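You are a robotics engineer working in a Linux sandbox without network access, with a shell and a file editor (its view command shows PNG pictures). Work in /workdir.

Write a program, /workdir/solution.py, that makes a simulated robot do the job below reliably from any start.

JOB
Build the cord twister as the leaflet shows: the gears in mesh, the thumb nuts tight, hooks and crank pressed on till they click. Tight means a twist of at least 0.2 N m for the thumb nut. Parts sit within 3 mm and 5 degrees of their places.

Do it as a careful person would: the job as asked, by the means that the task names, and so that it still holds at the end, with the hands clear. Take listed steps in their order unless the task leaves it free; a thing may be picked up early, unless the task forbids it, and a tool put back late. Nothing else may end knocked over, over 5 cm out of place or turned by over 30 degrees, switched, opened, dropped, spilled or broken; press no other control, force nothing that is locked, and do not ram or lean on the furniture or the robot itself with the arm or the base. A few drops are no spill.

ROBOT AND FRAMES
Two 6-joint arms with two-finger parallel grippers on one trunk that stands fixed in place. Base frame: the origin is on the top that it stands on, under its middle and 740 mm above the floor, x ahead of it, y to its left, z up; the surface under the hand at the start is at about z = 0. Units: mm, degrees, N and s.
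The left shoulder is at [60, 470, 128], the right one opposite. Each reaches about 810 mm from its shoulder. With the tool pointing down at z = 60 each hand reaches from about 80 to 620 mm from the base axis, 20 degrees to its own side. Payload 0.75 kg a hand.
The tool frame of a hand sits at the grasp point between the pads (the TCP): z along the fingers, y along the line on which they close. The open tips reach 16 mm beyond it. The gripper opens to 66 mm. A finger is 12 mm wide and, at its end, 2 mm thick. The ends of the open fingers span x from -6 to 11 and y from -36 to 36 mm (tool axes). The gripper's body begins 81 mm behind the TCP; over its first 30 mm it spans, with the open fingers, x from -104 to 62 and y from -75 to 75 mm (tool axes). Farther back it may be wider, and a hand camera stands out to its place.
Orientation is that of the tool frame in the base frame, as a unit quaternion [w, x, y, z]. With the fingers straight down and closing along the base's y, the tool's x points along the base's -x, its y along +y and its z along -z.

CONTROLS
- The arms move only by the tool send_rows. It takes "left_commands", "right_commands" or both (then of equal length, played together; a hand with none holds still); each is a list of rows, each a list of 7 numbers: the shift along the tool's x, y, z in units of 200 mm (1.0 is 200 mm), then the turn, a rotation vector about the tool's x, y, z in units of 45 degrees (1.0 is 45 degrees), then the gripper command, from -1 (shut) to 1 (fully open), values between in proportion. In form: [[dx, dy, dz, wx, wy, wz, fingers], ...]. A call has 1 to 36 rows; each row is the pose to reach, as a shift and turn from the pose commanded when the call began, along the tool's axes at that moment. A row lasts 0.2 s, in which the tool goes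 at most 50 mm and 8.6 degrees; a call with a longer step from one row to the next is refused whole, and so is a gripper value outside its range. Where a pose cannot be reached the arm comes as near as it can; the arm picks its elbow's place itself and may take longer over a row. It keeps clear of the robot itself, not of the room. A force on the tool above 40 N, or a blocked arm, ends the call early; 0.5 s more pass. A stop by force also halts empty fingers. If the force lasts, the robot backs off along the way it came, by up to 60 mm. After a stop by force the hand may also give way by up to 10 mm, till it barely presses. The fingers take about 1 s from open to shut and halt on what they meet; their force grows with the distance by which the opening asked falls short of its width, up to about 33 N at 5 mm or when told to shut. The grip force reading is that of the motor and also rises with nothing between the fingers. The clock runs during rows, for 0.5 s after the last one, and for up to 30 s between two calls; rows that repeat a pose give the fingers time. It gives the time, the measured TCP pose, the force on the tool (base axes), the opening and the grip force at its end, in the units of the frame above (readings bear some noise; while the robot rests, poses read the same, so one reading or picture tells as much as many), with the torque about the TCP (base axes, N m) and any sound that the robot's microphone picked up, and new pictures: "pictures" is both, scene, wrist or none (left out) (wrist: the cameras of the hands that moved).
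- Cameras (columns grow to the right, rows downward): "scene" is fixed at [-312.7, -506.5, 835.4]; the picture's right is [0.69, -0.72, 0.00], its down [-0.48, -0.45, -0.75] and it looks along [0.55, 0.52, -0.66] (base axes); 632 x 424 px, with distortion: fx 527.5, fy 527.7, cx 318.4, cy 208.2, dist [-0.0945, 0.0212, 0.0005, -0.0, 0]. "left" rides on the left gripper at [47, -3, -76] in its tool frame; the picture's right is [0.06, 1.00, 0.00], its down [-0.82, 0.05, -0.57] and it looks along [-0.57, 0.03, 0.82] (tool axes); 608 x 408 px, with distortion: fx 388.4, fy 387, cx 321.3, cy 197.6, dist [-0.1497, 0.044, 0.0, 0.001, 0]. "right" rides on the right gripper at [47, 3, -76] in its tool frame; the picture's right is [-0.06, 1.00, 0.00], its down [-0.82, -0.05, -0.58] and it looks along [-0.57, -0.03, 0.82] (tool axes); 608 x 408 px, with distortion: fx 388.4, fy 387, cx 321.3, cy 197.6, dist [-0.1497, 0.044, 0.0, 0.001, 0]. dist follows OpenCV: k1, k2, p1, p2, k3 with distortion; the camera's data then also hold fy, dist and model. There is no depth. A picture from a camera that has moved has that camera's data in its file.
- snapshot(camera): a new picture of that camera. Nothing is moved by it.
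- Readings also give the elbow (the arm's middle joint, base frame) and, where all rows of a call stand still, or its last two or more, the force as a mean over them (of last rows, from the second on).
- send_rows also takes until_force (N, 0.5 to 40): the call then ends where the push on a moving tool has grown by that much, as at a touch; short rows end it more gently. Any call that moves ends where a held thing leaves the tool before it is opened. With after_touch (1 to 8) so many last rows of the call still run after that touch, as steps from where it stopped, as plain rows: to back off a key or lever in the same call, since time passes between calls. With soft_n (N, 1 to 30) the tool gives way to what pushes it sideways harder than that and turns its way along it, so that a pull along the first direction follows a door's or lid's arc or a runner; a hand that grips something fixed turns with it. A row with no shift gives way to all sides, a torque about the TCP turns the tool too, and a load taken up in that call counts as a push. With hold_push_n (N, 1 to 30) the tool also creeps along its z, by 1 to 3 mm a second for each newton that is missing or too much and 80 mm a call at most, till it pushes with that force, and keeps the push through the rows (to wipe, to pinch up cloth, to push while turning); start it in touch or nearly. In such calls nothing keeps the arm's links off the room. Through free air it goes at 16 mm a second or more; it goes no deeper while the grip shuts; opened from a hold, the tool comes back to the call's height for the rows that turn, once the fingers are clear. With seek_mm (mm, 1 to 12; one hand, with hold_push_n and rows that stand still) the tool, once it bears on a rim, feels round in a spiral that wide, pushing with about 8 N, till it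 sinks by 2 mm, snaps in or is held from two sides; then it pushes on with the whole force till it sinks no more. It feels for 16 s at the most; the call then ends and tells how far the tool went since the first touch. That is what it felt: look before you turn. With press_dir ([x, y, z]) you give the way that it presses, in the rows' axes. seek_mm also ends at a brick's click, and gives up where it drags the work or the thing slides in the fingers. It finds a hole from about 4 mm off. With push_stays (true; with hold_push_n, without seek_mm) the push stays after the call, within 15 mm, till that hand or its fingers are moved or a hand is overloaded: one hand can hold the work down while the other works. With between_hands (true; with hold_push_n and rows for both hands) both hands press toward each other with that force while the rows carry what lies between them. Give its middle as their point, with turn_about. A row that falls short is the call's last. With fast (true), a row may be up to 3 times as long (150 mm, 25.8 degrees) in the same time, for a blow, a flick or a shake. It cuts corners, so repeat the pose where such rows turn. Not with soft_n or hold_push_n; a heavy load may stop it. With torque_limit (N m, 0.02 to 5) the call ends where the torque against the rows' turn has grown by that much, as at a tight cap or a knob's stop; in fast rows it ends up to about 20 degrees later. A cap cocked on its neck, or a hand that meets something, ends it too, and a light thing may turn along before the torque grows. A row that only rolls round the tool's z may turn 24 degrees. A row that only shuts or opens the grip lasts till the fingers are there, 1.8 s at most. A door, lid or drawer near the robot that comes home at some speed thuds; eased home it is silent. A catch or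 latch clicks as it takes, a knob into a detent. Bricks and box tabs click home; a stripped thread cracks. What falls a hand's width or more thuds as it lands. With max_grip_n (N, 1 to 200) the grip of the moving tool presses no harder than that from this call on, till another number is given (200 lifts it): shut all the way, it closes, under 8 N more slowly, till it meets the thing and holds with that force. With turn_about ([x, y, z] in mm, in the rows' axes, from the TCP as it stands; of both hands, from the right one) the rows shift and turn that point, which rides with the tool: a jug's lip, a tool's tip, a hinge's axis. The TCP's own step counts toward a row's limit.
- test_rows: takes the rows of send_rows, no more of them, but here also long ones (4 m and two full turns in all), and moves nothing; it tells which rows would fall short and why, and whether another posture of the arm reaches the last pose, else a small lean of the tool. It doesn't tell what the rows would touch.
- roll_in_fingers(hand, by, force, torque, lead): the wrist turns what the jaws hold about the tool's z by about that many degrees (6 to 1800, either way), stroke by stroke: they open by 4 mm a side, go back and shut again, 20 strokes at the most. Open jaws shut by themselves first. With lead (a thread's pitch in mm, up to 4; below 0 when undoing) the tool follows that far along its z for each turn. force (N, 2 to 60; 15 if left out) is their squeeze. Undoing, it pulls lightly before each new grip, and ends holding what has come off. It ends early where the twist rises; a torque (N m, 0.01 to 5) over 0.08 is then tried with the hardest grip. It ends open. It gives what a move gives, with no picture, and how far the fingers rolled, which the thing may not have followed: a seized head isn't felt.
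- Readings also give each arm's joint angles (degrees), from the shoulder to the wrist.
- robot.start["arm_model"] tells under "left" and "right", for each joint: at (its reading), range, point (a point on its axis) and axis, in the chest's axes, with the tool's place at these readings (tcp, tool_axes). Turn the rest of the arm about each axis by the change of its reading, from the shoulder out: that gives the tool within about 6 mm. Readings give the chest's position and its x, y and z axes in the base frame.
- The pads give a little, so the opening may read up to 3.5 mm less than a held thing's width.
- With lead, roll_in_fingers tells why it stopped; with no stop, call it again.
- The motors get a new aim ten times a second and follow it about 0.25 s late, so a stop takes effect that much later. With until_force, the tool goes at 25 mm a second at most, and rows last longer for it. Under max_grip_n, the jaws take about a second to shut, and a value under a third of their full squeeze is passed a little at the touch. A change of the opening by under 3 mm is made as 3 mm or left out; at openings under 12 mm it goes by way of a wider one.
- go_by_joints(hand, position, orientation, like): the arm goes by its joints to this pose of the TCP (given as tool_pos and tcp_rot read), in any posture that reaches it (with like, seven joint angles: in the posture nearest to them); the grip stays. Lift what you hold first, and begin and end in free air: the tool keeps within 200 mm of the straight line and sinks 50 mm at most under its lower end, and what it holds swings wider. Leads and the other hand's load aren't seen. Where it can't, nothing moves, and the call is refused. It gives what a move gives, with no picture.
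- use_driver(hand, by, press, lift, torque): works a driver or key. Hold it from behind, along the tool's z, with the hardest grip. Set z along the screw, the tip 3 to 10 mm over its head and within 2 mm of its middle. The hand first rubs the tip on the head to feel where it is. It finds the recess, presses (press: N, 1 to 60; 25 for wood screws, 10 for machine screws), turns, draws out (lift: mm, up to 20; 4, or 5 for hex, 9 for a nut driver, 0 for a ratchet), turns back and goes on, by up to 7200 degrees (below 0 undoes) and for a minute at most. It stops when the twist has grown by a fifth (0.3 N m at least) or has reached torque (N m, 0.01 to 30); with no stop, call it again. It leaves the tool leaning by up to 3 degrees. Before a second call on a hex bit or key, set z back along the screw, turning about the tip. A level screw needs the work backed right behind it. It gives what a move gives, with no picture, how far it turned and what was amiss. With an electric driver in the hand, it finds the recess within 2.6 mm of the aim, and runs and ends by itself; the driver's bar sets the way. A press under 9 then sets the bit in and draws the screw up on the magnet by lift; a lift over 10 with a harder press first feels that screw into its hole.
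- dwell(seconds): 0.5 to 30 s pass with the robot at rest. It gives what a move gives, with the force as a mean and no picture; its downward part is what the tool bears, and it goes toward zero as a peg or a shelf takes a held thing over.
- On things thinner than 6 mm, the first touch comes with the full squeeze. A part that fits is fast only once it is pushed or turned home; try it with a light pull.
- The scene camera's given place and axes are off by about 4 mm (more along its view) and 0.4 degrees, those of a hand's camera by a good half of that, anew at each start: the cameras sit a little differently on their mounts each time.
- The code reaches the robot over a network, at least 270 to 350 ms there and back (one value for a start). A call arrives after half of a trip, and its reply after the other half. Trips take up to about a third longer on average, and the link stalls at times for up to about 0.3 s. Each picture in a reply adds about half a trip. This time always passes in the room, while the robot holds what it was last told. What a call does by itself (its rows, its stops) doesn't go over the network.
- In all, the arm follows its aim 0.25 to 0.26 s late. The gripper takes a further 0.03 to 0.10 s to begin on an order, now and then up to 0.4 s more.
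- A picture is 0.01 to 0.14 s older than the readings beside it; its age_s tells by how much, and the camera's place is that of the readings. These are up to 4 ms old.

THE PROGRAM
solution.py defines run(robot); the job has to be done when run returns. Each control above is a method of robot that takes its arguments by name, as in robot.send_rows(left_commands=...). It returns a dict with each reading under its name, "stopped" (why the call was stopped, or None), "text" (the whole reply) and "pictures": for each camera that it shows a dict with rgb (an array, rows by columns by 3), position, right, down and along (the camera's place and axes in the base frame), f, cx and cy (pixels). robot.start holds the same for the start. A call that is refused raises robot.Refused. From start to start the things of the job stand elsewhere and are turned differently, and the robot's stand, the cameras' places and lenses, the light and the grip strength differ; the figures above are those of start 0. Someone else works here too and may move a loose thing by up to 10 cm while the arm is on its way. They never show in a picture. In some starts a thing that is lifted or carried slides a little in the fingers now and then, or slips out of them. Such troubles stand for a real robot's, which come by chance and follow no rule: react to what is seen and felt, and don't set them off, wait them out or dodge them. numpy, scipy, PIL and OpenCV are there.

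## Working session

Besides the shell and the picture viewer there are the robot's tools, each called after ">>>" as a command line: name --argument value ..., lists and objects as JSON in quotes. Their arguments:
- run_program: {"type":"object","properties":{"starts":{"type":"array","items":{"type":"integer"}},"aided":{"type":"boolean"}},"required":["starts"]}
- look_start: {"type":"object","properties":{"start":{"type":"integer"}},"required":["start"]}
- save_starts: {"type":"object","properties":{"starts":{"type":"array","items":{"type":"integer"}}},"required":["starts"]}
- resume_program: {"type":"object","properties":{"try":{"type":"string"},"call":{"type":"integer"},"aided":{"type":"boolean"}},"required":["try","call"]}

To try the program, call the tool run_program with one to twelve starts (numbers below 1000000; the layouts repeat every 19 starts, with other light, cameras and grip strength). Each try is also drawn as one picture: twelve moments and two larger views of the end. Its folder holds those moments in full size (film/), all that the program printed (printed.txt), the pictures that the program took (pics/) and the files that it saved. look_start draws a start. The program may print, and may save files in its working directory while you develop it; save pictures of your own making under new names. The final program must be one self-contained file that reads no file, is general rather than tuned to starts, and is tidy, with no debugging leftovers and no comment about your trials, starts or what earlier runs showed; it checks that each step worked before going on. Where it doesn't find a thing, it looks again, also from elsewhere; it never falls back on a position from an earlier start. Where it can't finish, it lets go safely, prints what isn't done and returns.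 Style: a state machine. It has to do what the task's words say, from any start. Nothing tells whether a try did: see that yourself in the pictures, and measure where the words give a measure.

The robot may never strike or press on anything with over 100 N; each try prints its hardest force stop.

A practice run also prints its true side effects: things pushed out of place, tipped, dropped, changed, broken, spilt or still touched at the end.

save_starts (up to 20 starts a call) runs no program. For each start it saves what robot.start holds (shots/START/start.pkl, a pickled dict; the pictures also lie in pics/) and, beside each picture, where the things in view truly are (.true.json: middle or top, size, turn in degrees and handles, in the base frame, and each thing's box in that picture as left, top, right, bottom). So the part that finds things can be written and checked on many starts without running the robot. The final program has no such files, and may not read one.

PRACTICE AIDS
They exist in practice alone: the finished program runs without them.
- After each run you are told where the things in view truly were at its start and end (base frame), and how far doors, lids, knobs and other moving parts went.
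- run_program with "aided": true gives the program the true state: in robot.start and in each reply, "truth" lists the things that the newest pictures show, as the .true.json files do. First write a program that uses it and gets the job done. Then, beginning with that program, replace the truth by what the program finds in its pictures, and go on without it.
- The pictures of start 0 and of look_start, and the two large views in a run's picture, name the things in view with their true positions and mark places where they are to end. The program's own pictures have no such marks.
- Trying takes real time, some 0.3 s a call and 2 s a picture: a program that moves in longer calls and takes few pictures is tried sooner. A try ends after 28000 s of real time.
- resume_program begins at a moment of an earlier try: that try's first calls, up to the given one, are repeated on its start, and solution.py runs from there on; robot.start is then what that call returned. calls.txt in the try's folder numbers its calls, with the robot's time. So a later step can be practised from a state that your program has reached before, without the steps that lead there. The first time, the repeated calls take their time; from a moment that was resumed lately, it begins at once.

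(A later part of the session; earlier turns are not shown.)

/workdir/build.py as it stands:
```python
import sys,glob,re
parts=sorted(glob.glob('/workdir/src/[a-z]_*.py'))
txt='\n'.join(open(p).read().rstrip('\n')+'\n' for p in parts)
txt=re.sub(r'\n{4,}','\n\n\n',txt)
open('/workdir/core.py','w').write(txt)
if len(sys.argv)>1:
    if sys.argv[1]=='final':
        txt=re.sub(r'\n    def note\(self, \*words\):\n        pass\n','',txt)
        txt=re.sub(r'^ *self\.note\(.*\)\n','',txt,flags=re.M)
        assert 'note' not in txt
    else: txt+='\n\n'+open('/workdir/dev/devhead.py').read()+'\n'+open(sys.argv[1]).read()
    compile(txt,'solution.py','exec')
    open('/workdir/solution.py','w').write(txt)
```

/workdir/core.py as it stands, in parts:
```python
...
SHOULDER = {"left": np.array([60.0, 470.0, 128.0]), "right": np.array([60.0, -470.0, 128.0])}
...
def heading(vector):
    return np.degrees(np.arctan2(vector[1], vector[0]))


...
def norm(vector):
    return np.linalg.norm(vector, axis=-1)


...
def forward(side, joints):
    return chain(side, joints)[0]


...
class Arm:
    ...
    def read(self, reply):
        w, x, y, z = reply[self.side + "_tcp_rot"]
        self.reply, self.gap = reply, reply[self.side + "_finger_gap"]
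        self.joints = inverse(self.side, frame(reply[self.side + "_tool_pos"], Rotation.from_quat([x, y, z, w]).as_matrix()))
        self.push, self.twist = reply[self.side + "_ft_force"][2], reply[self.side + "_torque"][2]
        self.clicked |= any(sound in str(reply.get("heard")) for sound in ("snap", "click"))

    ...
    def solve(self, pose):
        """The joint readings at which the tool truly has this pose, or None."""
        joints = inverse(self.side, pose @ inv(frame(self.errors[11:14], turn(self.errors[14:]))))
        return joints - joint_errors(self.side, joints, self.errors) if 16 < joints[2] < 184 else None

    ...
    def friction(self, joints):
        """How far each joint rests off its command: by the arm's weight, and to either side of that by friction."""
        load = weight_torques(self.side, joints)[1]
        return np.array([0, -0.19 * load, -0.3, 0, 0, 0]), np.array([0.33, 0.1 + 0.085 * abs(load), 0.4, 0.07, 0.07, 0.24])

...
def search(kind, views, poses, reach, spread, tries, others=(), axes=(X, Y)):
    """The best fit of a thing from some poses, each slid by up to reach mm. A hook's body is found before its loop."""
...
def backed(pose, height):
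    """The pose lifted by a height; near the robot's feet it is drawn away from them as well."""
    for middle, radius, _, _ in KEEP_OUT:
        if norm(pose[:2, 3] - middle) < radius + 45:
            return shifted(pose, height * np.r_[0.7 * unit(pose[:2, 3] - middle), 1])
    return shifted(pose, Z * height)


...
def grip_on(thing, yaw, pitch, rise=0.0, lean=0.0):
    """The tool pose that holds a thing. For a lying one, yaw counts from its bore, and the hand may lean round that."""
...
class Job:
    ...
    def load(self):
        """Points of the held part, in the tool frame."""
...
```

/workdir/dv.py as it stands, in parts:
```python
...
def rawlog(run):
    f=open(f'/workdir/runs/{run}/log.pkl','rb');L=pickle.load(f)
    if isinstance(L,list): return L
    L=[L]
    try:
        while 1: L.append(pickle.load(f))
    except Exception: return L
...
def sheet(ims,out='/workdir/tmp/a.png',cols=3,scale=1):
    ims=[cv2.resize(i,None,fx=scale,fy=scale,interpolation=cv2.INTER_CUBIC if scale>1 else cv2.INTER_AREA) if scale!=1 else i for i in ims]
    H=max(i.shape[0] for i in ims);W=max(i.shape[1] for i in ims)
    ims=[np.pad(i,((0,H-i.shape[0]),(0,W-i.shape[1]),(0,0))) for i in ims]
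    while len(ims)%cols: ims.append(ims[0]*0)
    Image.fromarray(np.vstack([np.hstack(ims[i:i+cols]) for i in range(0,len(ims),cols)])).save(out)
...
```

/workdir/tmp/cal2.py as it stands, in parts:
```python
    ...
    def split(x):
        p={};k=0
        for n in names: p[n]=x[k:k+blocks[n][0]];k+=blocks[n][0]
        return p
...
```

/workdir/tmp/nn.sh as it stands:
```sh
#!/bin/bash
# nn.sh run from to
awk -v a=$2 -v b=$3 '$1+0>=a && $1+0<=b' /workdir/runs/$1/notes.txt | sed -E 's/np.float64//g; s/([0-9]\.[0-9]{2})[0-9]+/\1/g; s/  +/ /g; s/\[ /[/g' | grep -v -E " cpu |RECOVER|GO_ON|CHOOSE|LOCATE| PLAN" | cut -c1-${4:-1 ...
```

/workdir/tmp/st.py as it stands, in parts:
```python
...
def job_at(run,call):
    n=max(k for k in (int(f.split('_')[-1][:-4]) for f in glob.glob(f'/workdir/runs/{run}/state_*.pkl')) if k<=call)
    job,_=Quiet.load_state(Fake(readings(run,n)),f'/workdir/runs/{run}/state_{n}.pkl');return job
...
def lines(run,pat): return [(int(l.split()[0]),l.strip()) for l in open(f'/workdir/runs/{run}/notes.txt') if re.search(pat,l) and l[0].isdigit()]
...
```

View /workdir/tmp/a.png

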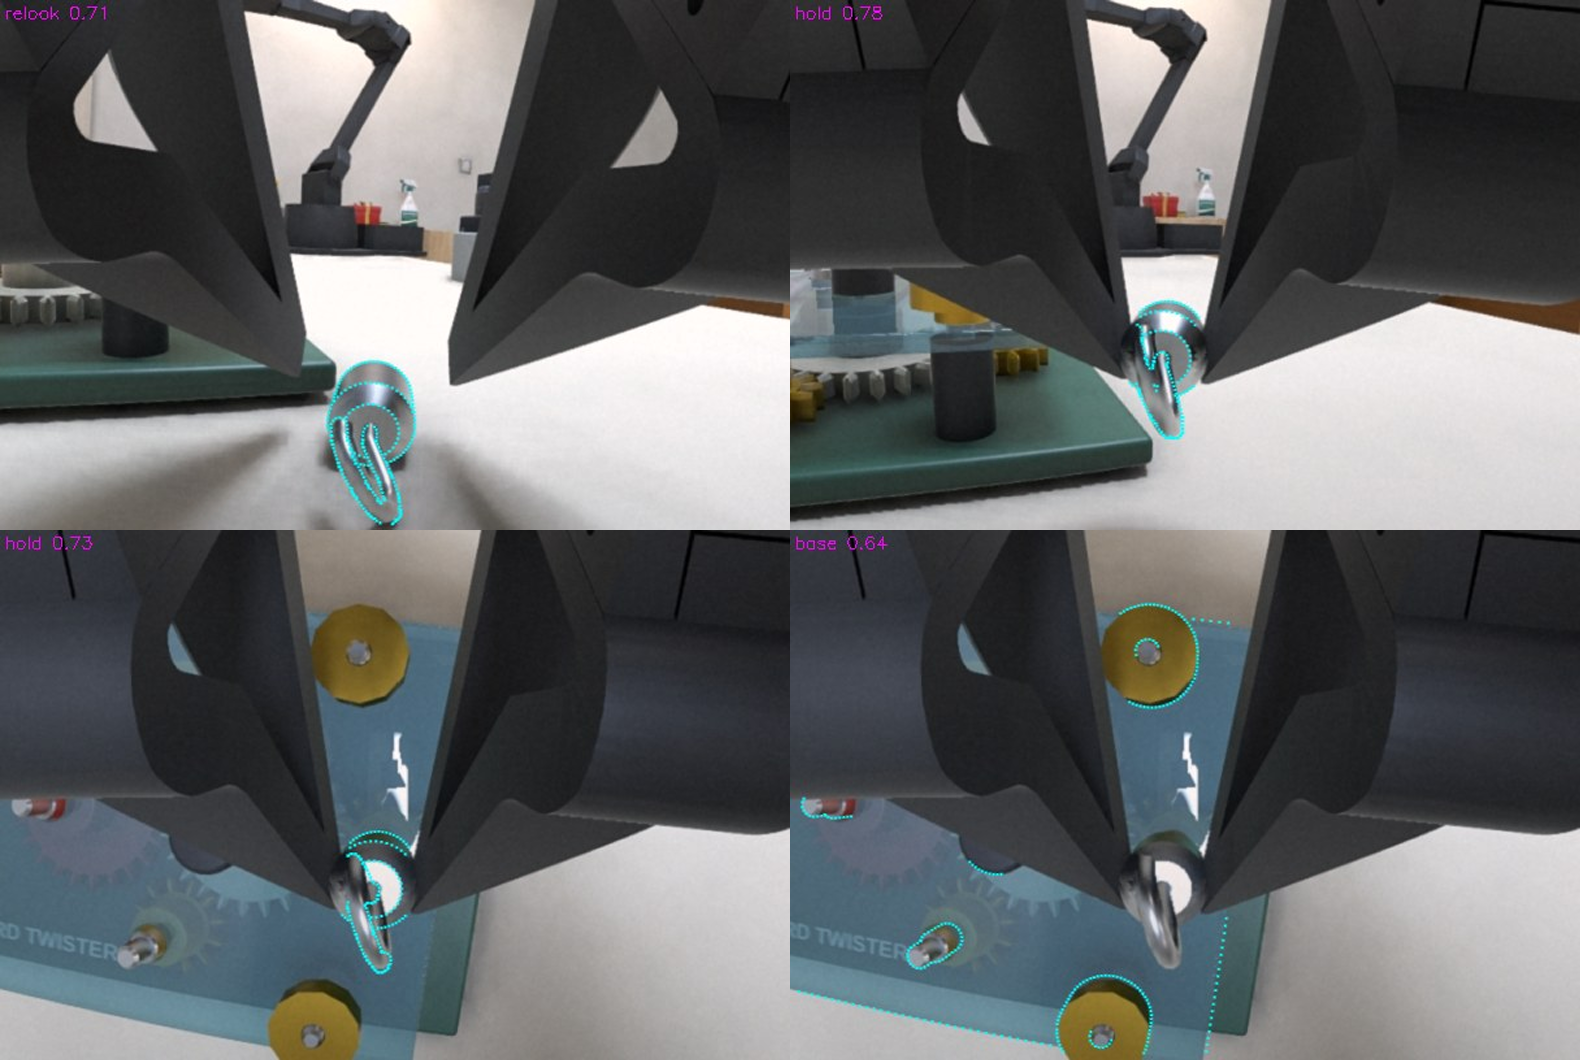

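```bash
cd /workdir; sed -n 60,127p src/a_geometry.py; grep -n -E "TROUBLE|choice|found|relook sleeve|PLAN|SURVEY" runs/034_start34/notes.txt | sed -E 's/np.float64//g; s/([0-9]\.[0-9])[0-9]+/\1/g' | tail -32 | cut -c1-140;  python3 -c "
from dv import *
L=rawlog('034_start34')
for i,e in enumerate(L):
    o=e['o'];r=[o[k] for k in o if 'reach' in k]
    if r: print(i,len(e['args'].get('left_commands',[])),o['left_tool_pos'],o['left_joint angles'],o['left_finger_gap'],r)
"
```

```text
def step_between(old, new):
    return np.r_[new[:3, 3] - old[:3, 3], turn_of(new[:3, :3] @ old[:3, :3].T)]


def wrap(angle, period=360.0):
    return (angle + period / 2) % period - period / 2


def heading(vector):
    return np.degrees(np.arctan2(vector[1], vector[0]))


def towards(angle):
    return np.array([np.cos(np.radians(angle)), np.sin(np.radians(angle)), 0.0])


def norm(vector):
    return np.linalg.norm(vector, axis=-1)


def unit(vector):
    return vector / (norm(vector)[..., None] + 1e-12)


def tilt_of(pose):
    return np.degrees(np.arccos(np.clip(pose[2, 2], -1, 1)))


def hand_turn(yaw, pitch=0.0):
    """Fingers down with the camera looking towards yaw; a positive pitch lowers the camera's side."""
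    return turn(Z * yaw) @ turn(-Y * pitch) @ DOWN


def chain(side, joints):
    """Tool pose, and a point on each joint's axis with that axis."""
    waist = turn(Z * joints[0])
    upper = waist @ turn(Y * joints[1])
    fore = upper @ turn(Y * joints[2])
    roll = fore @ turn(Z * joints[3])
    tool = roll @ turn(Y * joints[4]) @ turn(Z * joints[5])
    elbow = SHOULDER[side] + upper @ UPPER_ARM
    wrist = elbow + fore[:, 2] * FOREARM
    points = np.array([SHOULDER[side], SHOULDER[side], elbow, wrist, wrist, wrist])
    axes = np.array([Z, waist[:, 1], waist[:, 1], fore[:, 2], roll[:, 1], tool[:, 2]])
    return frame(wrist + tool[:, 2] * HAND, tool), points, axes


def forward(side, joints):
    return chain(side, joints)[0]


def inverse(side, pose):
    """Elbow-up joint angles of a tool pose; the arm is stretched out where it is too short."""
    wrist = pose[:3, 3] - pose[:3, 2] * HAND - SHOULDER[side]
    upper = norm(UPPER_ARM)
    span = np.clip(norm(wrist), 30, upper + FOREARM - 1e-3)
    slope = np.degrees(np.arctan2(norm(wrist[:2]), wrist[2]))
    rise = np.degrees(np.arccos((upper ** 2 + span ** 2 - FOREARM ** 2) / (2 * upper * span)))
    drop = np.degrees(np.arccos((FOREARM ** 2 + span ** 2 - upper ** 2) / (2 * FOREARM * span)))
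    shoulder = slope - rise - np.degrees(np.arctan2(UPPER_ARM[0], UPPER_ARM[2]))
    rest = (turn(Z * heading(wrist)) @ turn(Y * (slope + drop))).T @ pose[:3, :3]
    return np.array([heading(wrist), shoulder, slope + drop - shoulder, heading(rest[:, 2]), tilt_of(rest),
                     heading([-rest[2, 0], rest[2, 1]])])


def within_limits(joints):
    return joints is not None and bool(np.all((joints > JOINT_LOW) & (joints < JOINT_HIGH)))

204:264  relook sleeve 0.7 [180.2 432.6  13.3] moved [0.2 0.7 1.0] tilt 0.2 n052
205:265  TROUBLE OutOfReach the left arm fell short 
208:271  found [(array([180.2, 432.8 ,  14.1]), (0.8))]
209:271 SURVEY 7 left sleeve t=897
213:307 PLAN 7 right sleeve t=1049
214:308  choice left [345, -30] 30 True
216:309  relook sleeve 0.9 [180.5  433.7  12.3] moved [ 0.2  0.5 -0.0] tilt 0.2 n053
218:311  relook sleeve 0.6 [180.4 432.5  13.8] moved [-0.0 -1.2  1.5] tilt 0.3 n054
219:312  TROUBLE OutOfReach the left arm fell short 
222:318  found [(array([180.4 , 432.6,  13.4]), (0.7))]
223:318 SURVEY 7 left sleeve t=1123
227:356 PLAN 7 right sleeve t=1288
228:357  choice left [330, -44] 30 True
230:358  relook sleeve 0.8 [180.6 431.5   11.3] moved [-0.1  0.2  0.3] tilt 0.2 n055
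232:360  relook sleeve 0.6 [180.6 432.6  13.1] moved [0.0 1.1 1.7] tilt 0.5 n056
233:361  TROUBLE OutOfReach the left arm fell short 
236:367  found [(array([180.5, 432.8,  13.6]), (0.8))]
237:367 SURVEY 7 left sleeve t=1368
241:403 PLAN 7 right sleeve t=1519
242:404  choice left [0, -44] 30 True
244:405  relook sleeve 0.7 [180.4 433.3  12.6] moved [ 0.2 -0.1  0.2] tilt 0.1 n057
246:407  relook sleeve 0.6 [180.9  432.3  13.6] moved [ 0.5  -0.9  1.0] tilt 0.4 n058
247:408  TROUBLE OutOfReach the left arm fell short 
250:414  found [(array([180.3, 432.8,  13.1]), (0.8))]
251:414 SURVEY 7 left sleeve t=1595
255:453  TROUBLE Trouble no sleeve is to be seen 
257:453 SURVEY 7 right  t=1764
261:492 PLAN 7 right sleeve t=1950
262:493  choice left [345, -30] 30 True
264:494  relook sleeve 0.9 [180.3 433.5  12.6] moved [-0.1  0.9 -0.5] tilt 0.2 n059
266:496  relook sleeve 0.6 [180.4 432.8   13.4] moved [ 0.1 -0.7  0.7] tilt 0.3 n060
267:498  TROUBLE OutOfReach the left arm fell short 
138 13 [176.1, 426.1, 97.8] [21.3, -14.5, 0.0, 138.4, -0.3, 88.7, -1.9] 65.6 ["row 12 (row 12: the arm would meet the robot's body; short by 11.0 mm and 0.0 degrees)"]
141 3 [186.0, 423.7, 45.6] [21.1, -4.3, 0.0, 141.0, -0.7, 76.2, -1.0] 29.6 ["row 2 (row 2: the arm would meet the robot's body; short by 3.0 mm and 0.0 degrees)"]
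153 2 [186.7, 427.2, 38.2] [13.6, 8.3, 0.0, 135.5, 3.4, 83.3, 4.1] 29.6 ["row 1 (row 1: the arm would meet the robot's body; short by 7.0 mm and 1.0 degrees)"]
163 3 [192.0, 422.0, 51.7] [29.5, 6.0, 0.0, 134.5, -6.6, 85.8, -4.8] 29.6 ["row 2 (row 2: the arm would meet the robot's body; short by 9.0 mm and 0.0 degrees)"]
261 13 [175.3, 428.6, 97.9] [18.7, -27.4, 0.0, 143.8, 0.7, 81.4, -4.5] 66.0 ["row 12 (row 12: the arm would meet the robot's body; short by 10.0 mm and 0.0 degrees)"]
265 2 [181.6, 427.4, 41.1] [18.9, -17.5, 0.0, 149.4, 0.3, 65.8, -3.5] 29.9 ["row 1 (row 1: the arm would meet the robot's body; short by 6.0 mm and 1.0 degrees)"]
312 2 [184.7, 428.4, 43.8] [13.8, -4.4, 0.0, 141.7, 3.2, 75.7, 4.3] 29.9 ["row 1 (row 1: the arm would meet the robot's body; short by 5.0 mm and 0.0 degrees)"]
361 2 [188.8, 422.9, 44.7] [22.1, 7.5, 0.0, 134.5, -1.4, 84.9, 0.2] 29.9 ["row 1 (row 1: the arm would meet the robot's body; short by 10.0 mm and 1.0 degrees)"]
408 2 [191.6, 427.5, 43.3] [5.9, 7.5, 0.0, 135.4, 8.3, 84.0, 8.4] 29.9 ["row 1 (row 1: the arm would meet the robot's body; short by 5.0 mm and 0.0 degrees)"]
498 2 [181.7, 427.0, 36.6] [14.3, -3.5, 0.0, 142.7, 3.4, 73.7, 4.7] 29.9 ["row 1 (row 1: the arm would meet the robot's body; short by 4.0 mm and 0.0 degrees)"]
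```

```bash
cd /workdir; ls -t dev tmp | head -70 | tr '\n' ' '; grep -l test_rows dev/*.py; sed -n 1,30p src/a_geometry.py; python3 -c "
import pickle
L=pickle.load(open('tmp/layouts.pkl','rb'));print(type(L));
import numpy as np
for k,T in (L.items() if isinstance(L,dict) else enumerate(L)):
    for t in T:
        c=np.array(t['centre'] if isinstance(t,dict) else t[1]);n=t['name'] if isinstance(t,dict) else t[0]
        r=np.hypot(c[0]-60,c[1]-470);r0=np.hypot(*c[:2]);r2=np.hypot(c[0]-60,c[1]+470)
        if r<150 or r0<105 or r2<150: print(k,n,c.round(),round(r),round(r0))
"
```

```text
tmp: mem.log a.png nn.sh sv.py st.py b.png x2.py findtest.py x1.py cv.py mem.py h0.py lf.py ed.py wb.py x.py holdtest.py hk.py src_old2 src_old1 map4.py map2.py map3.py mapD.pkl map.py nut.py n.py v.py cmp.py ps.txt id.py fr2.py fr.py det3.png o1 det14.png o2 det.py det2.py det_3.pkl det_14.pkl s18.pkl s14.pkl s10.pkl s9.pkl s3.pkl layouts.pkl lay.py lag.py cal.pkl cal.txt cal2.py cal.py parts3.py parts2.py parts.py sheet.py kin2.py kin.py ba.pkl ba.py g.py scenes1.png scenes0.png  dev: full.py devhead.py nonuts.py dev/e7.py
import collections
import itertools

import cv2
import numpy as np
from scipy.spatial.transform import Rotation

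cv2.setNumThreads(1)

# ---------------------------------------------------------------------------
# Frames and arm kinematics (mm, degrees)
# ---------------------------------------------------------------------------

X, Y, Z = np.eye(3)
DOWN = np.diag([-1.0, 1.0, -1.0])
SHOULDER = {"left": np.array([60.0, 470.0, 128.0]), "right": np.array([60.0, -470.0, 128.0])}
UPPER_ARM, FOREARM, HAND = np.array([60.0, 0.0, 300.0]), 300.0, 200.0
JOINT_LOW = np.array([-170.0, -100.0, 24.0, -165.0, 18.0, -168.0])
JOINT_HIGH = np.array([170.0, 67.0, 174.0, 165.0, 122.0, 168.0])


def turn(vector):
    """Rotation matrix of a rotation vector in degrees."""
    return cv2.Rodrigues(np.radians(np.asarray(vector, float)))[0]


def turn_of(matrix):
    return np.degrees(Rotation.from_matrix(matrix[:3, :3]).as_rotvec())


<class 'dict'>
0 spacer sleeve [147. 348.  13.] 150 378
0 cord hook [53. 90.  8.] 380 104
1 spacer sleeve [203. 468.  13.] 143 510
2 small gear [201. 469.  21.] 141 510
4 thumb nut [ 83. 327.   7.] 145 337
8 spacer sleeve [127. 365.  13.] 125 386
8 cord hook [ 76. -28.   8.] 498 81
9 thumb nut [102. -15.   7.] 487 103
10 thumb nut [54. 76.  7.] 394 93
13 middle gear [ 75. 327.  11.] 144 335
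13 cord hook [66. 72.  8.] 398 98
14 middle gear [202. 496.  11.] 144 536
15 spacer sleeve [171. 432.  13.] 117 465
```

```bash
cd /workdir; cat dev/e7.py | head -70; cat tmp/map4.py | head -40; python3 -c "
from dv import *
ims=[np.array(Image.open('runs/034_start34/n%03d.jpg'%i)) for i in (53,54,57,58)]
sheet(ims,cols=2,scale=1)"
```

```text
def run(robot):
    import re
    job = Job(robot); arm = job.left; out = []
    arm.opening = 24
    arm.go(frame((260, 300, 200), DOWN)); arm.grip(24)
    start = forward('left', arm.joints)
    cases = [('s', a, 0, p, 24, 24) for a in range(-130, 61, 5) for p in (0, -30, -45, -60)] + [('t', a, 0, p, 18, 24) for a in range(-40, 101, 10) for p in (0, -30)]
    cases += [('s', -50, y, p, z, g) for y, p, z, g in [(0, -45, 24, 66), (0, -45, 24, 10), (0, -45, 40, 24), (0, -45, 14, 24), (0, -45, 60, 24), (90, 0, 24, 24), (90, 0, 24, 66), (90, 0, 24, 0), (150, 0, 24, 24), (150, 20, 24, 24), (150, 35, 24, 24), (0, 0, 60, 24), (0, 0, 80, 24)]]
    for kind, a, y, p, z, g in cases:
        c = SHOULDER['left'] * (1, 1, 0) if kind == 's' else np.zeros(3); r0 = 100 if kind == 's' else 40
        js = [inverse('left', frame(c + r * towards(a) + Z * z, hand_turn(a + y, p))) for r in range(r0 + 90, r0 - 1, -6)]
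        if any(j is None for j in js): continue
        path = list(np.linspace(arm.joints, js[0], 14)[1:]) + js[1:]
        arm.opening = g
        rows = [arm.row(inv(start) @ forward('left', j)) for j in path]
        try: o = robot.test_rows(left_commands=rows)
        except robot.Refused as e: out.append(((kind, a, y, p, z, g), js, 'REF ' + str(e))); continue
        out.append(((kind, a, y, p, z, g), js, o['text']))
    _pickle.dump(out, open('map.pkl', 'wb'))
from dv import *
import re
M=pickle.load(open('runs/030_start3/map.pkl','rb'));T=collections.defaultdict(list)
for (k,a,y,p,z,g),js,t in M:
    m=re.search(r'row ([\d, ]+) \(row (\d+): ([^;]*); short by ([\d.]+)',t);r0=190 if k=='s' else 130
    T[k,y,p,z,g].append('%d:%s'%(a,'-' if not m else '%d'%(r0-6*(int(m[2])-13)+float(m[4])) if 'body' in m[3] else m[3][:7]))
for k in T: print(k,' '.join(T[k]))
```

View /workdir/tmp/a.png

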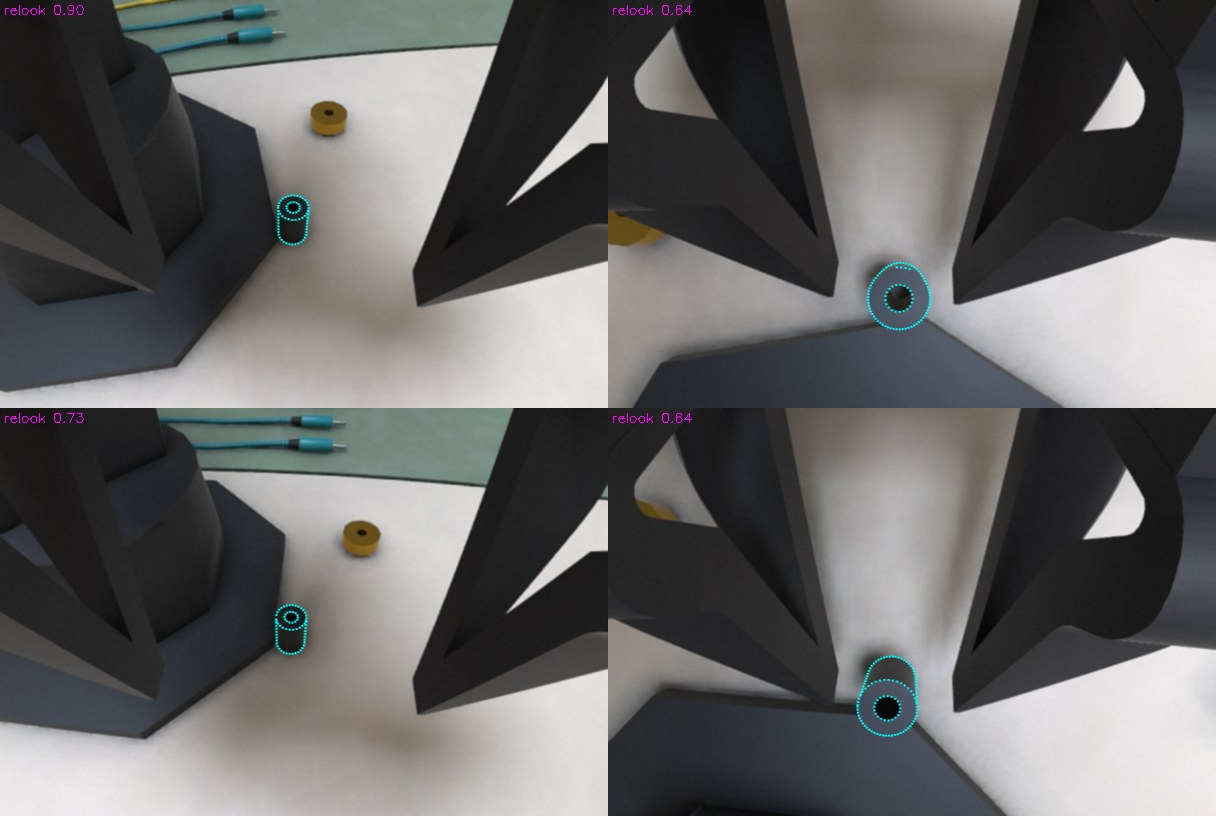

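```bash
cd /workdir; PYTHONPATH=$PYTHONPATH:.:tmp python3 tmp/map4.py | cut -c1-400; ls runs | grep -E "^0(2[7-9]|30)"; cat tmp/map3.py | head -30
```

```text
('s', 0, 0, 24, 24) -130:159 -125:138 -120:138 -115:138 -110:139 -105:139 -100:139 -95:138 -90:137 -85:135 -80:132 -75:132 -70:135 -65:137 -60:139 -55:140 -50:141 -45:141 -40:142 -35:141 -30:141 -25:142 -20:142 -15:141 -10:141 -5:139 0:139 5:141 10:143 15:145 20:146 25:146 30:146 35:145 40:146 45:146 50:146 55:144 60:143
('s', 0, -30, 24, 24) -130:122 -125:120 -120:120 -115:120 -110:120 -105:120 -100:119 -95:118 -90:117 -85:115 -80:113 -75:112 -70:115 -65:117 -60:119 -55:121 -50:122 -45:123 -40:123 -35:123 -30:123 -25:123 -20:123 -15:122 -10:122 -5:119 0:119 5:122 10:124 15:125 20:127 25:128 30:128 35:127 40:128 45:128 50:127 55:126 60:123
('s', 0, -45, 24, 24) -130:118 -125:118 -120:118 -115:118 -110:119 -105:119 -100:118 -95:117 -90:116 -85:114 -80:111 -75:112 -70:114 -65:116 -60:118 -55:120 -50:121 -45:123 -40:123 -35:123 -30:123 -25:123 -20:122 -15:122 -10:121 -5:119 0:118 5:121 10:123 15:124 20:125 25:126 30:126 35:126 40:127 45:126 50:125 55:124 60:122
('s', 0, -60, 24, 24) -130:118 -125:118 -120:118 -115:118 -110:118 -105:117 -100:117 -95:118 -90:116 -85:114 -80:112 -75:112 -70:114 -65:117 -60:119 -55:122 -50:123 -45:123 -40:124 -35:124 -30:124 -25:124 -20:124 -15:123 -10:122 -5:120 0:119 5:121 10:123 15:124 20:126 25:126 30:126 35:126 40:126 45:126 50:125 55:123 60:121
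('t', 0, 0, 18, 24) -40:86 -30:84 -20:83 -10:81 0:80 10:81 20:83 30:86 40:90 50:91 60:89 70:88 80:joint 6 90:joint 6 100:joint 6
('t', 0, -30, 18, 24) -30:59 -20:59 -10:60 0:61 10:62 20:62 30:63 40:64 50:64 60:65 70:65 80:66 90:joint 6 100:joint 6
('s', 0, -45, 24, 66) -50:121
('s', 0, -45, 24, 10) -50:121
('s', 0, -45, 40, 24) -50:131
('s', 0, -45, 14, 24) -50:115
('s', 0, -45, 60, 24) -50:132
('s', 90, 0, 24, 24) -50:152
('s', 90, 0, 24, 66) -50:152
('s', 90, 0, 24, 0) -50:152
('s', 150, 0, 24, 24) -50:148
('s', 150, 20, 24, 24) -50:126
('s', 150, 35, 24, 24) -50:122
('s', 0, 0, 60, 24) -50:129
('s', 0, 0, 80, 24) -50:126
027_start3
028_start3
029_start3
030_start3
from dv import *
import re
def data(run):
    M=pickle.load(open(f'runs/{run}/map.pkl','rb'));D=[]
    for goal,js,t in M:
        P=[forward('left',j) for j in js]
        if 'every row' in t: D+=[(p,0) for p in P];continue
        m=re.search(r'row ([\d, ]+) \(row (\d+): ([^;]*); short by ([\d.]+)',t)
        if not m: continue
        first=int(m[2])
        if 'body' in m[3] and first>=14:
            D+=[(p,0) for p in P[:first-14]]+[(p,1) for p in P[first-14:first-13]]
    return D
if __name__=='__main__':
  from scipy.optimize import differential_evolution
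  for run in sys.argv[1:]:
    D=data(run)
    for name,c in (('shoulder',SHOULDER['left'][:2]),('trunk',np.zeros(2))):
        S=[(p,l) for p,l in D if norm(p[:2,3]-c)<230]
        P=np.array([p for p,l in S]);y=np.array([l for p,l in S])
        for op in (66,30):
            pts=np.vstack([*pair(FINGER_POINTS,op),BODY_POINTS]);Q=np.einsum('nij,kj->nki',P[:,:3,:3],pts)+P[:,None,:3,3];r=norm(Q[...,:2]-c);z=Q[...,2]
            def gap(v): return np.minimum(np.maximum(r-v[0],z-v[1]),np.maximum(r-v[2],z-v[3])).min(1)
            def loss(v):
                g=gap(v);return np.log1p(np.exp(np.clip(np.where(y,g,-g)/2,-30,8))).sum()
            R=differential_evolution(loss,[(40,150),(20,150),(0,100),(100,500)],seed=1,maxiter=40,popsize=8)
            g=gap(R.x);print(run,name,len(y),y.sum(),op,R.x.round(),round(R.fun,1),'wrong',((g<0)!=y).sum(),'misses',np.sort(g[y==1])[-6:].round(), 'false',np.sort(g[y==0])[:4].round())
```

```bash
cd /workdir; python3 build.py; cat > tmp/x.py <<'E'
from st import *
for run,call in (('034_start34',404),('034_start27',None)):
    if call is None:
        print(lines(run,'TROUBLE')[:3]); call=[c for c,l in lines(run,'relook sleeve') if abs(float(l.split('[')[1].split()[0])-127)<10][0]
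    job=job_at(run,call);arm=job.left;print(job.part.middle,job.choice,arm.errors[:6])
    out=heading(job.part.middle-SHOULDER['left'])
    for pitch in (-30,-44):
      for h in (0,5,12):
        g=backed(grip_on(job.part,out,pitch),h);j=arm.solve(g);sag,band=arm.friction(j)
        j2=arm.solve(backed(grip_on(job.part,out,pitch),h+5));aim=j+sag+np.sign(j-j2)*band
        f=lambda p:'r %.1f z %.1f'%(norm((p[:3,3]-SHOULDER['left'])[:2]),p[2,3])
        print(pitch,h,'true',f(g),'read',f(forward('left',j)),'aim',f(forward('left',aim)),j.round())
E
PYTHONPATH=$PYTHONPATH:.:tmp python3 tmp/x.py
```

```text
[180.2  433.44  12.41] [0, -44] [-2.02  0.06 -0.26  2.78 -2.89  3.78]
-30 0 true r 134.3 z 26.9 read r 125.6 z 32.5 aim r 125.3 z 32.6 [-15.  -3. 144.  -3.  73.  -4.]
-30 5 true r 137.8 z 31.9 read r 129.1 z 37.5 aim r 128.9 z 37.6 [-15.  -4. 143.  -3.  74.  -4.]
-30 12 true r 142.7 z 38.9 read r 134.0 z 44.5 aim r 133.8 z 44.6 [-15.  -4. 141.  -3.  76.  -4.]
-44 0 true r 136.3 z 24.9 read r 129.2 z 32.5 aim r 129.0 z 32.8 [-15.   9. 137.  -3.  82.  -4.]
-44 5 true r 139.8 z 29.9 read r 132.7 z 37.5 aim r 132.5 z 37.8 [-15.   8. 136.  -3.  83.  -4.]
-44 12 true r 144.7 z 36.9 read r 137.6 z 44.5 aim r 137.5 z 44.8 [-15.   8. 135.  -3.  85.  -4.]
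[(313, '313  TROUBLE Trouble stopped in row 5 (left hand): the held thing left the tool; the commanded pose is now the measured one')]
[134.81 365.89  12.79] [300, -30] [-1.65  0.31 -0.6   2.25 -1.97 -3.4 ]
-30 0 true r 136.9 z 27.3 read r 128.6 z 31.4 aim r 128.4 z 31.5 [-53.  -3. 143.  -2.  72.   3.]
-30 5 true r 140.4 z 32.3 read r 132.1 z 36.4 aim r 131.9 z 36.5 [-53.  -4. 142.  -2.  73.   3.]
-30 12 true r 145.3 z 39.3 read r 137.1 z 43.4 aim r 136.9 z 43.5 [-53.  -4. 141.  -2.  75.   3.]
-44 0 true r 138.9 z 25.3 read r 131.8 z 31.2 aim r 131.7 z 31.5 [-53.   9. 137.  -2.  81.   3.]
-44 5 true r 142.4 z 30.3 read r 135.3 z 36.2 aim r 135.2 z 36.5 [-53.   8. 136.  -2.  82.   3.]
-44 12 true r 147.3 z 37.3 read r 140.2 z 43.1 aim r 140.1 z 43.5 [-53.   8. 134.  -2.  84.   3.]
```

```bash
cd /workdir; grep -H "built cover" runs/03[0-4]*/notes.txt | sed -E 's/runs.//; s/.notes.txt//; s/  +/ /g' | cut -c1-110; for k in sleeve nut hook; do grep -h "built $k" runs/03[3-4]*/notes.txt | sed -E 's/[][]/ /g' | awk -v k=$k '{s[NR]=$4; z[NR]=$8} END{n=asort(s); asort(z); print k, n, "support",s[1],s[2],s[3],s[int(n/10)],s[int(n/2)], "z",z[1],z[int(n/2)],z[int(n*0.9)],z[n-2],z[n-1],z[n]}'; done
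```

```text
034_start23:250 built cover 0.94 n201 [ 0.89 0.79 4.34 -0.17 -0.09 -0.46] 
034_start23:251 built cover 0.82 n196 [0.56 1.55 3.29 0.06 0.18 0.12] 
034_start27:219 built cover 0.79 n172 [ 1.3 -0.57 -0.5 0.7 0.79 0.53] 
034_start28:222 built cover 0.93 n198 [-0. 0.79 -0.54 -0.17 0.18 -0.07] 
034_start30:223 built cover 0.73 n152 [ 1.93 -0.52 -1. 0.49 0.72 0.97] 
034_start32:258 built cover 0.93 n206 [ 0.5 0.94 4.47 -0.09 0.13 -0.12] 
034_start32:259 built cover 0.95 n228 [ 0.29 1.64 3.73 -0.05 0.13 0.09] 
034_start32:260 built cover 0.91 n235 [ 0.81 0.76 4.2 -0.04 0.04 -0.09] 
034_start32:269 built cover 0.92 n198 [ 0.15 0.71 -0.56 -0.19 0.11 -0.05] 
034_start33:229 built cover 0.83 n207 [-0.85 0.73 0.72 2.64 -0.77 0.15] 
034_start35:237 built cover 0.92 n201 [ 0.56 0.5 -0.83 -0.06 0.08 0.08] 
034_start37:237 built cover 0.92 n199 [-0.4 0.38 -0.9 0.02 0.11 -0.1 ] 
034_start38:245 built cover 0.92 n194 [ 1.76 -0.27 -1.33 0.31 0.43 0.41] 
sleeve 65 support 0.00 0.00 0.00 0.61 0.79 z -1.42 0.37 1.95 4.35 5.37 6.93
nut 75 support 0.00 0.00 0.11 0.35 0.71 z -1.2 0.14 2.04 4.04 6.31 11.79
hook 20 support 0.62 0.64 0.66 0.64 0.74 z -0.29 0.06 0.9 0.9 1. 1.09
```

```bash
cd /workdir; grep -H -E "built (nut|sleeve|hook|small gear|middle gear) 0\.[0-4]" runs/034*/notes.txt | sed -E 's/runs.//; s/.notes.txt//; s/  +/ /g' | cut -c1-110; echo; tmp/nn.sh 034_start37 398 420; echo; tmp/nn.sh 034_start30 380 410 | head -5;  grep -B6 -A8 "base is not where" runs/034_start30/notes.txt | sed -E 's/np.float64//g; s/([0-9]\.[0-9]{2})[0-9]+/\1/g; s/  +/ /g' | cut -c1-140
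```

```text
034_start23:268 built nut 0.11 n10 [ 0.83 -0.76 6.31 -0.12 -0.03 0.03] n064
034_start23:269 built nut 0.25 n6 [-0.14 -0.94 -0.78 0.09 -0.05 0.07] n066
034_start23:274 built nut 0.11 n10 [ 0. -0.01 2.78 -0.07 -0. -0.22] n069
034_start23:275 built nut 0.35 n9 [-0.21 -1. -1.03 0.14 -0.12 0.1 ] n071
034_start23:276 built nut 0.25 n27 [ 1.4 -0.88 11.79 0.11 0.72 -0.75] n073
034_start33:184 built sleeve 0.00 n0 [ 0.55 0.99 -0. 0. -0. 0. ] n043
034_start33:571 built nut 0.00 n0 [ 0.55 0.99 0. -0. -0. -0. ] n089
034_start33:640 built nut 0.00 n0 [ 0.53 1. 0. -0. 0. -0. ] n092
034_start37:190 built sleeve 0.00 n0 [-0. -0. -0. -0. 0. 0.] n043

398 down 50.3 56.16 [-0. 0.57] 12.1
399 wiggle 56.10 -0.3
400 wiggle 54.28 -0.4
401 wiggle 53.85 -3.0
402 wiggle 54.36 -2.5
403 wiggle 54.19 -1.8
404 wiggle 54.22 0.1
405 wiggle 54.52 -3.8
406 wiggle 54.58 -1.1
406 TROUBLE Trouble the nut does not go on 
407 CARRY 10 left nut t=887
408 hold 0.93 n106 [-0.02 -0.02 0.02 0.02 -0.19 -0.03] gap 24.8 n069
408 base 0.86 n109 [0.03 0.28 -1.39 -0. -0.04 0.19] n070
408 INSERT 10 left nut t=888
412 over [-0.47 0.37 -1.48 0.11 0.04 0.09]
413 down 50.3 53.38 [-0.11 -1.03] 1.6
414 down 44.5 46.51 [-0. -1.24] 3.5
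417 CHECK 10 left nut t=901
418 base 0.77 n284 [-0.04 -0.13 -0.82 -0.04 -0.02 -0.05] n071
418 built nut 0.88 n15 [0.9 -0.77 3.44 0.02 0. 0.25] 
418 REACH_NUT 10 left nut t=903
419 SCREW 10 left nut t=911

381 nut 0.75 [373.26 96.38 39.79] in tool [0.64 -1.01 20.63] 
386 shut [0.45 0.23 -1.42 -0.65 0.29 -0.27] 24.7 0.09
387 stroke 78.70 41.30 0.1 -1.0 None
388 stroke 134.85 41.25 0.23 0.8 None
389 stroke 115.77 41.25 -0.03 0.7 stopped in row 27 (left hand): the held thing left the tool; the commanded pose is now
312 relook nut 0.86 [452.62 89.01 5.34] moved [-0.23 0.17 -0.17] tilt 0.5 n063
317 gripped 24.7 [-0.11 0.45 -3.1 -0.4 0.39 -0.19]
318 hold 0.85 n100 [-1.2 0.1 0.76 -0.23 -1.06 0.29] gap 24.7 n064
318 CARRY 10 left nut t=768
320 hold 0.85 n98 [-0.17 0. 0.08 -0.03 -0.59 -0.04] gap 24.7 n065
320 base 0.54 n46 [-0.3 0.28 -0.48 0.02 0.01 0.2 ] n066
320 TROUBLE Trouble the base is not where it was 
320 RECOVER 10 left nut t=778
321 SEEK_BASE 10 left nut t=780
324 base found 0.69 [ 0.23 -0.26 -0.41 0.11 -0.03 -0.29]
324 RECOVER 10 left nut t=796
324 CARRY 10 left nut t=796
325 hold 0.84 n97 [-0.08 -0. 0.02 0.04 -0.12 0.05] gap 24.7 n067
325 base 0.51 n42 [-0.66 0.79 -0.29 0.01 0.01 0.35] n068
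325 INSERT 10 left nut t=802
```

```bash
cd /workdir; cat > tmp/x.py <<'E'
import glob,re,numpy as np
np.set_printoptions(suppress=True,precision=1)
N=0
for f in sorted(glob.glob('runs/03[34]*/notes.txt')):
    state=None
    for l in open(f):
        w=l.split()
        if len(w)>3 and w[1].isupper() and w[1]!='TROUBLE': state=w[1];kind=' '.join(w[4:-1])
        if len(w)>2 and w[1]=='hold':
            v=np.array(re.search(r'\[(.*)\]',l)[1].split(),float);N+=state!='GRASP'
            big=np.linalg.norm(v[:3])>(1.5 if state!='GRASP' else 4) or abs(v[4])>(3 if state!='GRASP' else 10)
            if big or float(w[2])<0.5: print(f[5:16],w[0],state,kind,w[2],w[3],v,w[-2],w[-1])
print(N)
E
python3 tmp/x.py
```

```text
033_start23 131 CARRY small gear 0.79 n141 [ 0.7 -0.1 -1.4 -0.1 -0.6  0. ] 18.7 n028
033_start23 241 PUT_DOWN cover 1.00 n94 [0.1 0.1 1.  0.3 4.2 1.7] 19.0 n058
033_start27 131 CARRY small gear 0.87 n139 [-0.4 -0.   3.4  0.  -0.3 -3.6] 18.7 n031
033_start27 256 CARRY cover 1.00 n82 [ 0.1 -0.   0.6  0.2 -3.5 -0.2] 19.0 n069
033_start28 86 CARRY small gear 0.68 n113 [ 0.8  0.  -1.5  0.1 -1.  -0.1] 19.0 n016
033_start30 105 CARRY small gear 0.76 n132 [ 0.8  0.  -1.5  0.  -1.1  0.1] 18.6 n018
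033_start32 93 CARRY small gear 0.72 n134 [ 0.7  0.  -1.4 -0.  -0.7  0.1] 19.0 n016
033_start34 93 CARRY small gear 0.76 n133 [ 0.7 -0.  -1.4 -0.  -0.8 -0. ] 18.7 n016
033_start35 101 CARRY small gear 0.80 n143 [ 0.8 -0.  -1.6  0.1 -1.   0.2] 18.4 n018
034_start23 344 PUT_DOWN nut 0.92 n83 [ 1.2 -0.1 -1.2  0.2 -0.1 -0.5] 23.0 n079
034_start27 615 GRASP hook 0.28 n41 [  1.1   1.1  -0.7  -1.4 -26.3  -0.8] 14.8 n096
034_start27 617 PUT_DOWN hook 0.36 n55 [ -5.6   0.8  14.2  -0.4 -26.1  -0.2] 14.8 n097
034_start28 629 CARRY hook 0.81 n115 [-1.  -0.   1.7 -2.4  0.3  1.7] 14.8 n108
034_start28 653 GRASP crank 0.76 n143 [ 0.5 -1.8 -3.9 -1.8 -0.5 -1.3] 14.2 n115
034_start32 95 CARRY small gear 0.71 n135 [ 0.8 -0.1 -1.6 -0.1 -0.9 -0. ] 19.0 n016
034_start32 142 CARRY small gear 0.79 n150 [ 0.9 -0.1 -1.7 -0.3 -1.  -0. ] 19.0 n028
034_start34 128 CARRY small gear 0.73 n129 [ 0.8 -0.  -1.7 -0.3 -0.8 -0.2] 18.4 n028
034_start35 105 CARRY small gear 0.75 n124 [ 0.7 -0.  -1.3 -0.3 -0.9 -0.1] 18.9 n022
034_start37 674 CARRY hook 0.73 n106 [  -0.6    0.1   -1.4  109.     4.3 -137.1] 14.5 n091
034_start38 51 CARRY middle gear 0.73 n251 [ 0.4 -0.  -1.6  0.3  1.1  0.2] 22.7 n004
034_start38 253 GRASP nut 0.94 n101 [-4.1  0.4  1.  -0.  -1.6 -0. ] 23.0 n057
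315
```

```bash
cd /workdir; tmp/nn.sh 034_start27 606 630; tmp/nn.sh 034_start38 600 700 | grep -B3 -A6 TROUBLE | head -40; python3 -c "
from dv import *
import re
ims=[np.array(Image.open('runs/034_start27/n%03d.jpg'%i)) for i in (95,96,97)]
t=open('runs/034_start38/notes.txt').read().split('\n')
for i,l in enumerate(t):
    if 'TROUBLE' in l and 'hook' in l: ims+=[np.array(Image.open('runs/034_start38/'+t[i-1].split()[-1]+'.jpg'))]
sheet(ims,cols=3,scale=1)"
```

```text
607 relook hook 0.75 [151.56 -13.03 4.64] moved [0.11 -1.18 -0.55] tilt 90.4 n095
614 gripped 15.0 [-2.2 0.75 7.56 0.15 -1.6 0.25]
615 hold 0.28 n41 [1.08 1.09 -0.68 -1.37 -26.34 -0.77] gap 14.8 n096
615 PUT_DOWN 16 right hook t=1446
617 hold 0.36 n55 [-5.64 0.83 14.19 -0.38 -26.08 -0.21] gap 14.8 n097
620 put [209.3 -6.04 8.01] [-0.7 -1.04 -2.73 -0.89 0.02 0.05]
623 choice left [180, (50.0)] 30 True
624 relook hook 0.65 [215.94 -8.26 5.41] moved [6.64 -2.22 -2.6 ] tilt 89.7 n098
624 GRASP 16 left hook t=1482
626 relook hook 0.74 [214.54 -7.23 6.3 ] moved [-1.4 1.03 0.89] tilt 90.2 n099
629 gripped 14.7 [-0.39 -0.3 0.4 -0.19 -0.01 -0.08]
630 hold 0.67 n113 [-0.2 0.1 -0.16 -3.96 -0.38 5.39] gap 14.7 n100
630 CARRY 16 left hook t=1494
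623 relook hook 0.67 [256.82 317.36 5.83] moved [-3.43 -2.83 -2.14] tilt 90.1 n089
623 GRASP 15 left hook t=1630
625 relook hook 0.47 [258.19 317.97 3.03] moved [1.36 0.61 -2.81] tilt 105.2 n090
625 TROUBLE Trouble the hook has moved 
626 SEEK 15 left hook t=1639
629 found [(array([256.83, 320.06, 7.32]), (0.64))]
629 choice left [180, (51.17)] 30 True
630 relook hook 0.71 [256.77 317.13 5.85] moved [-0.06 -2.93 -1.47] tilt 90.4 n091
630 GRASP 15 left hook t=1665
632 relook hook 0.62 [258.32 319.62 8.21] moved [1.55 2.49 2.36] tilt 88.8 n092
```

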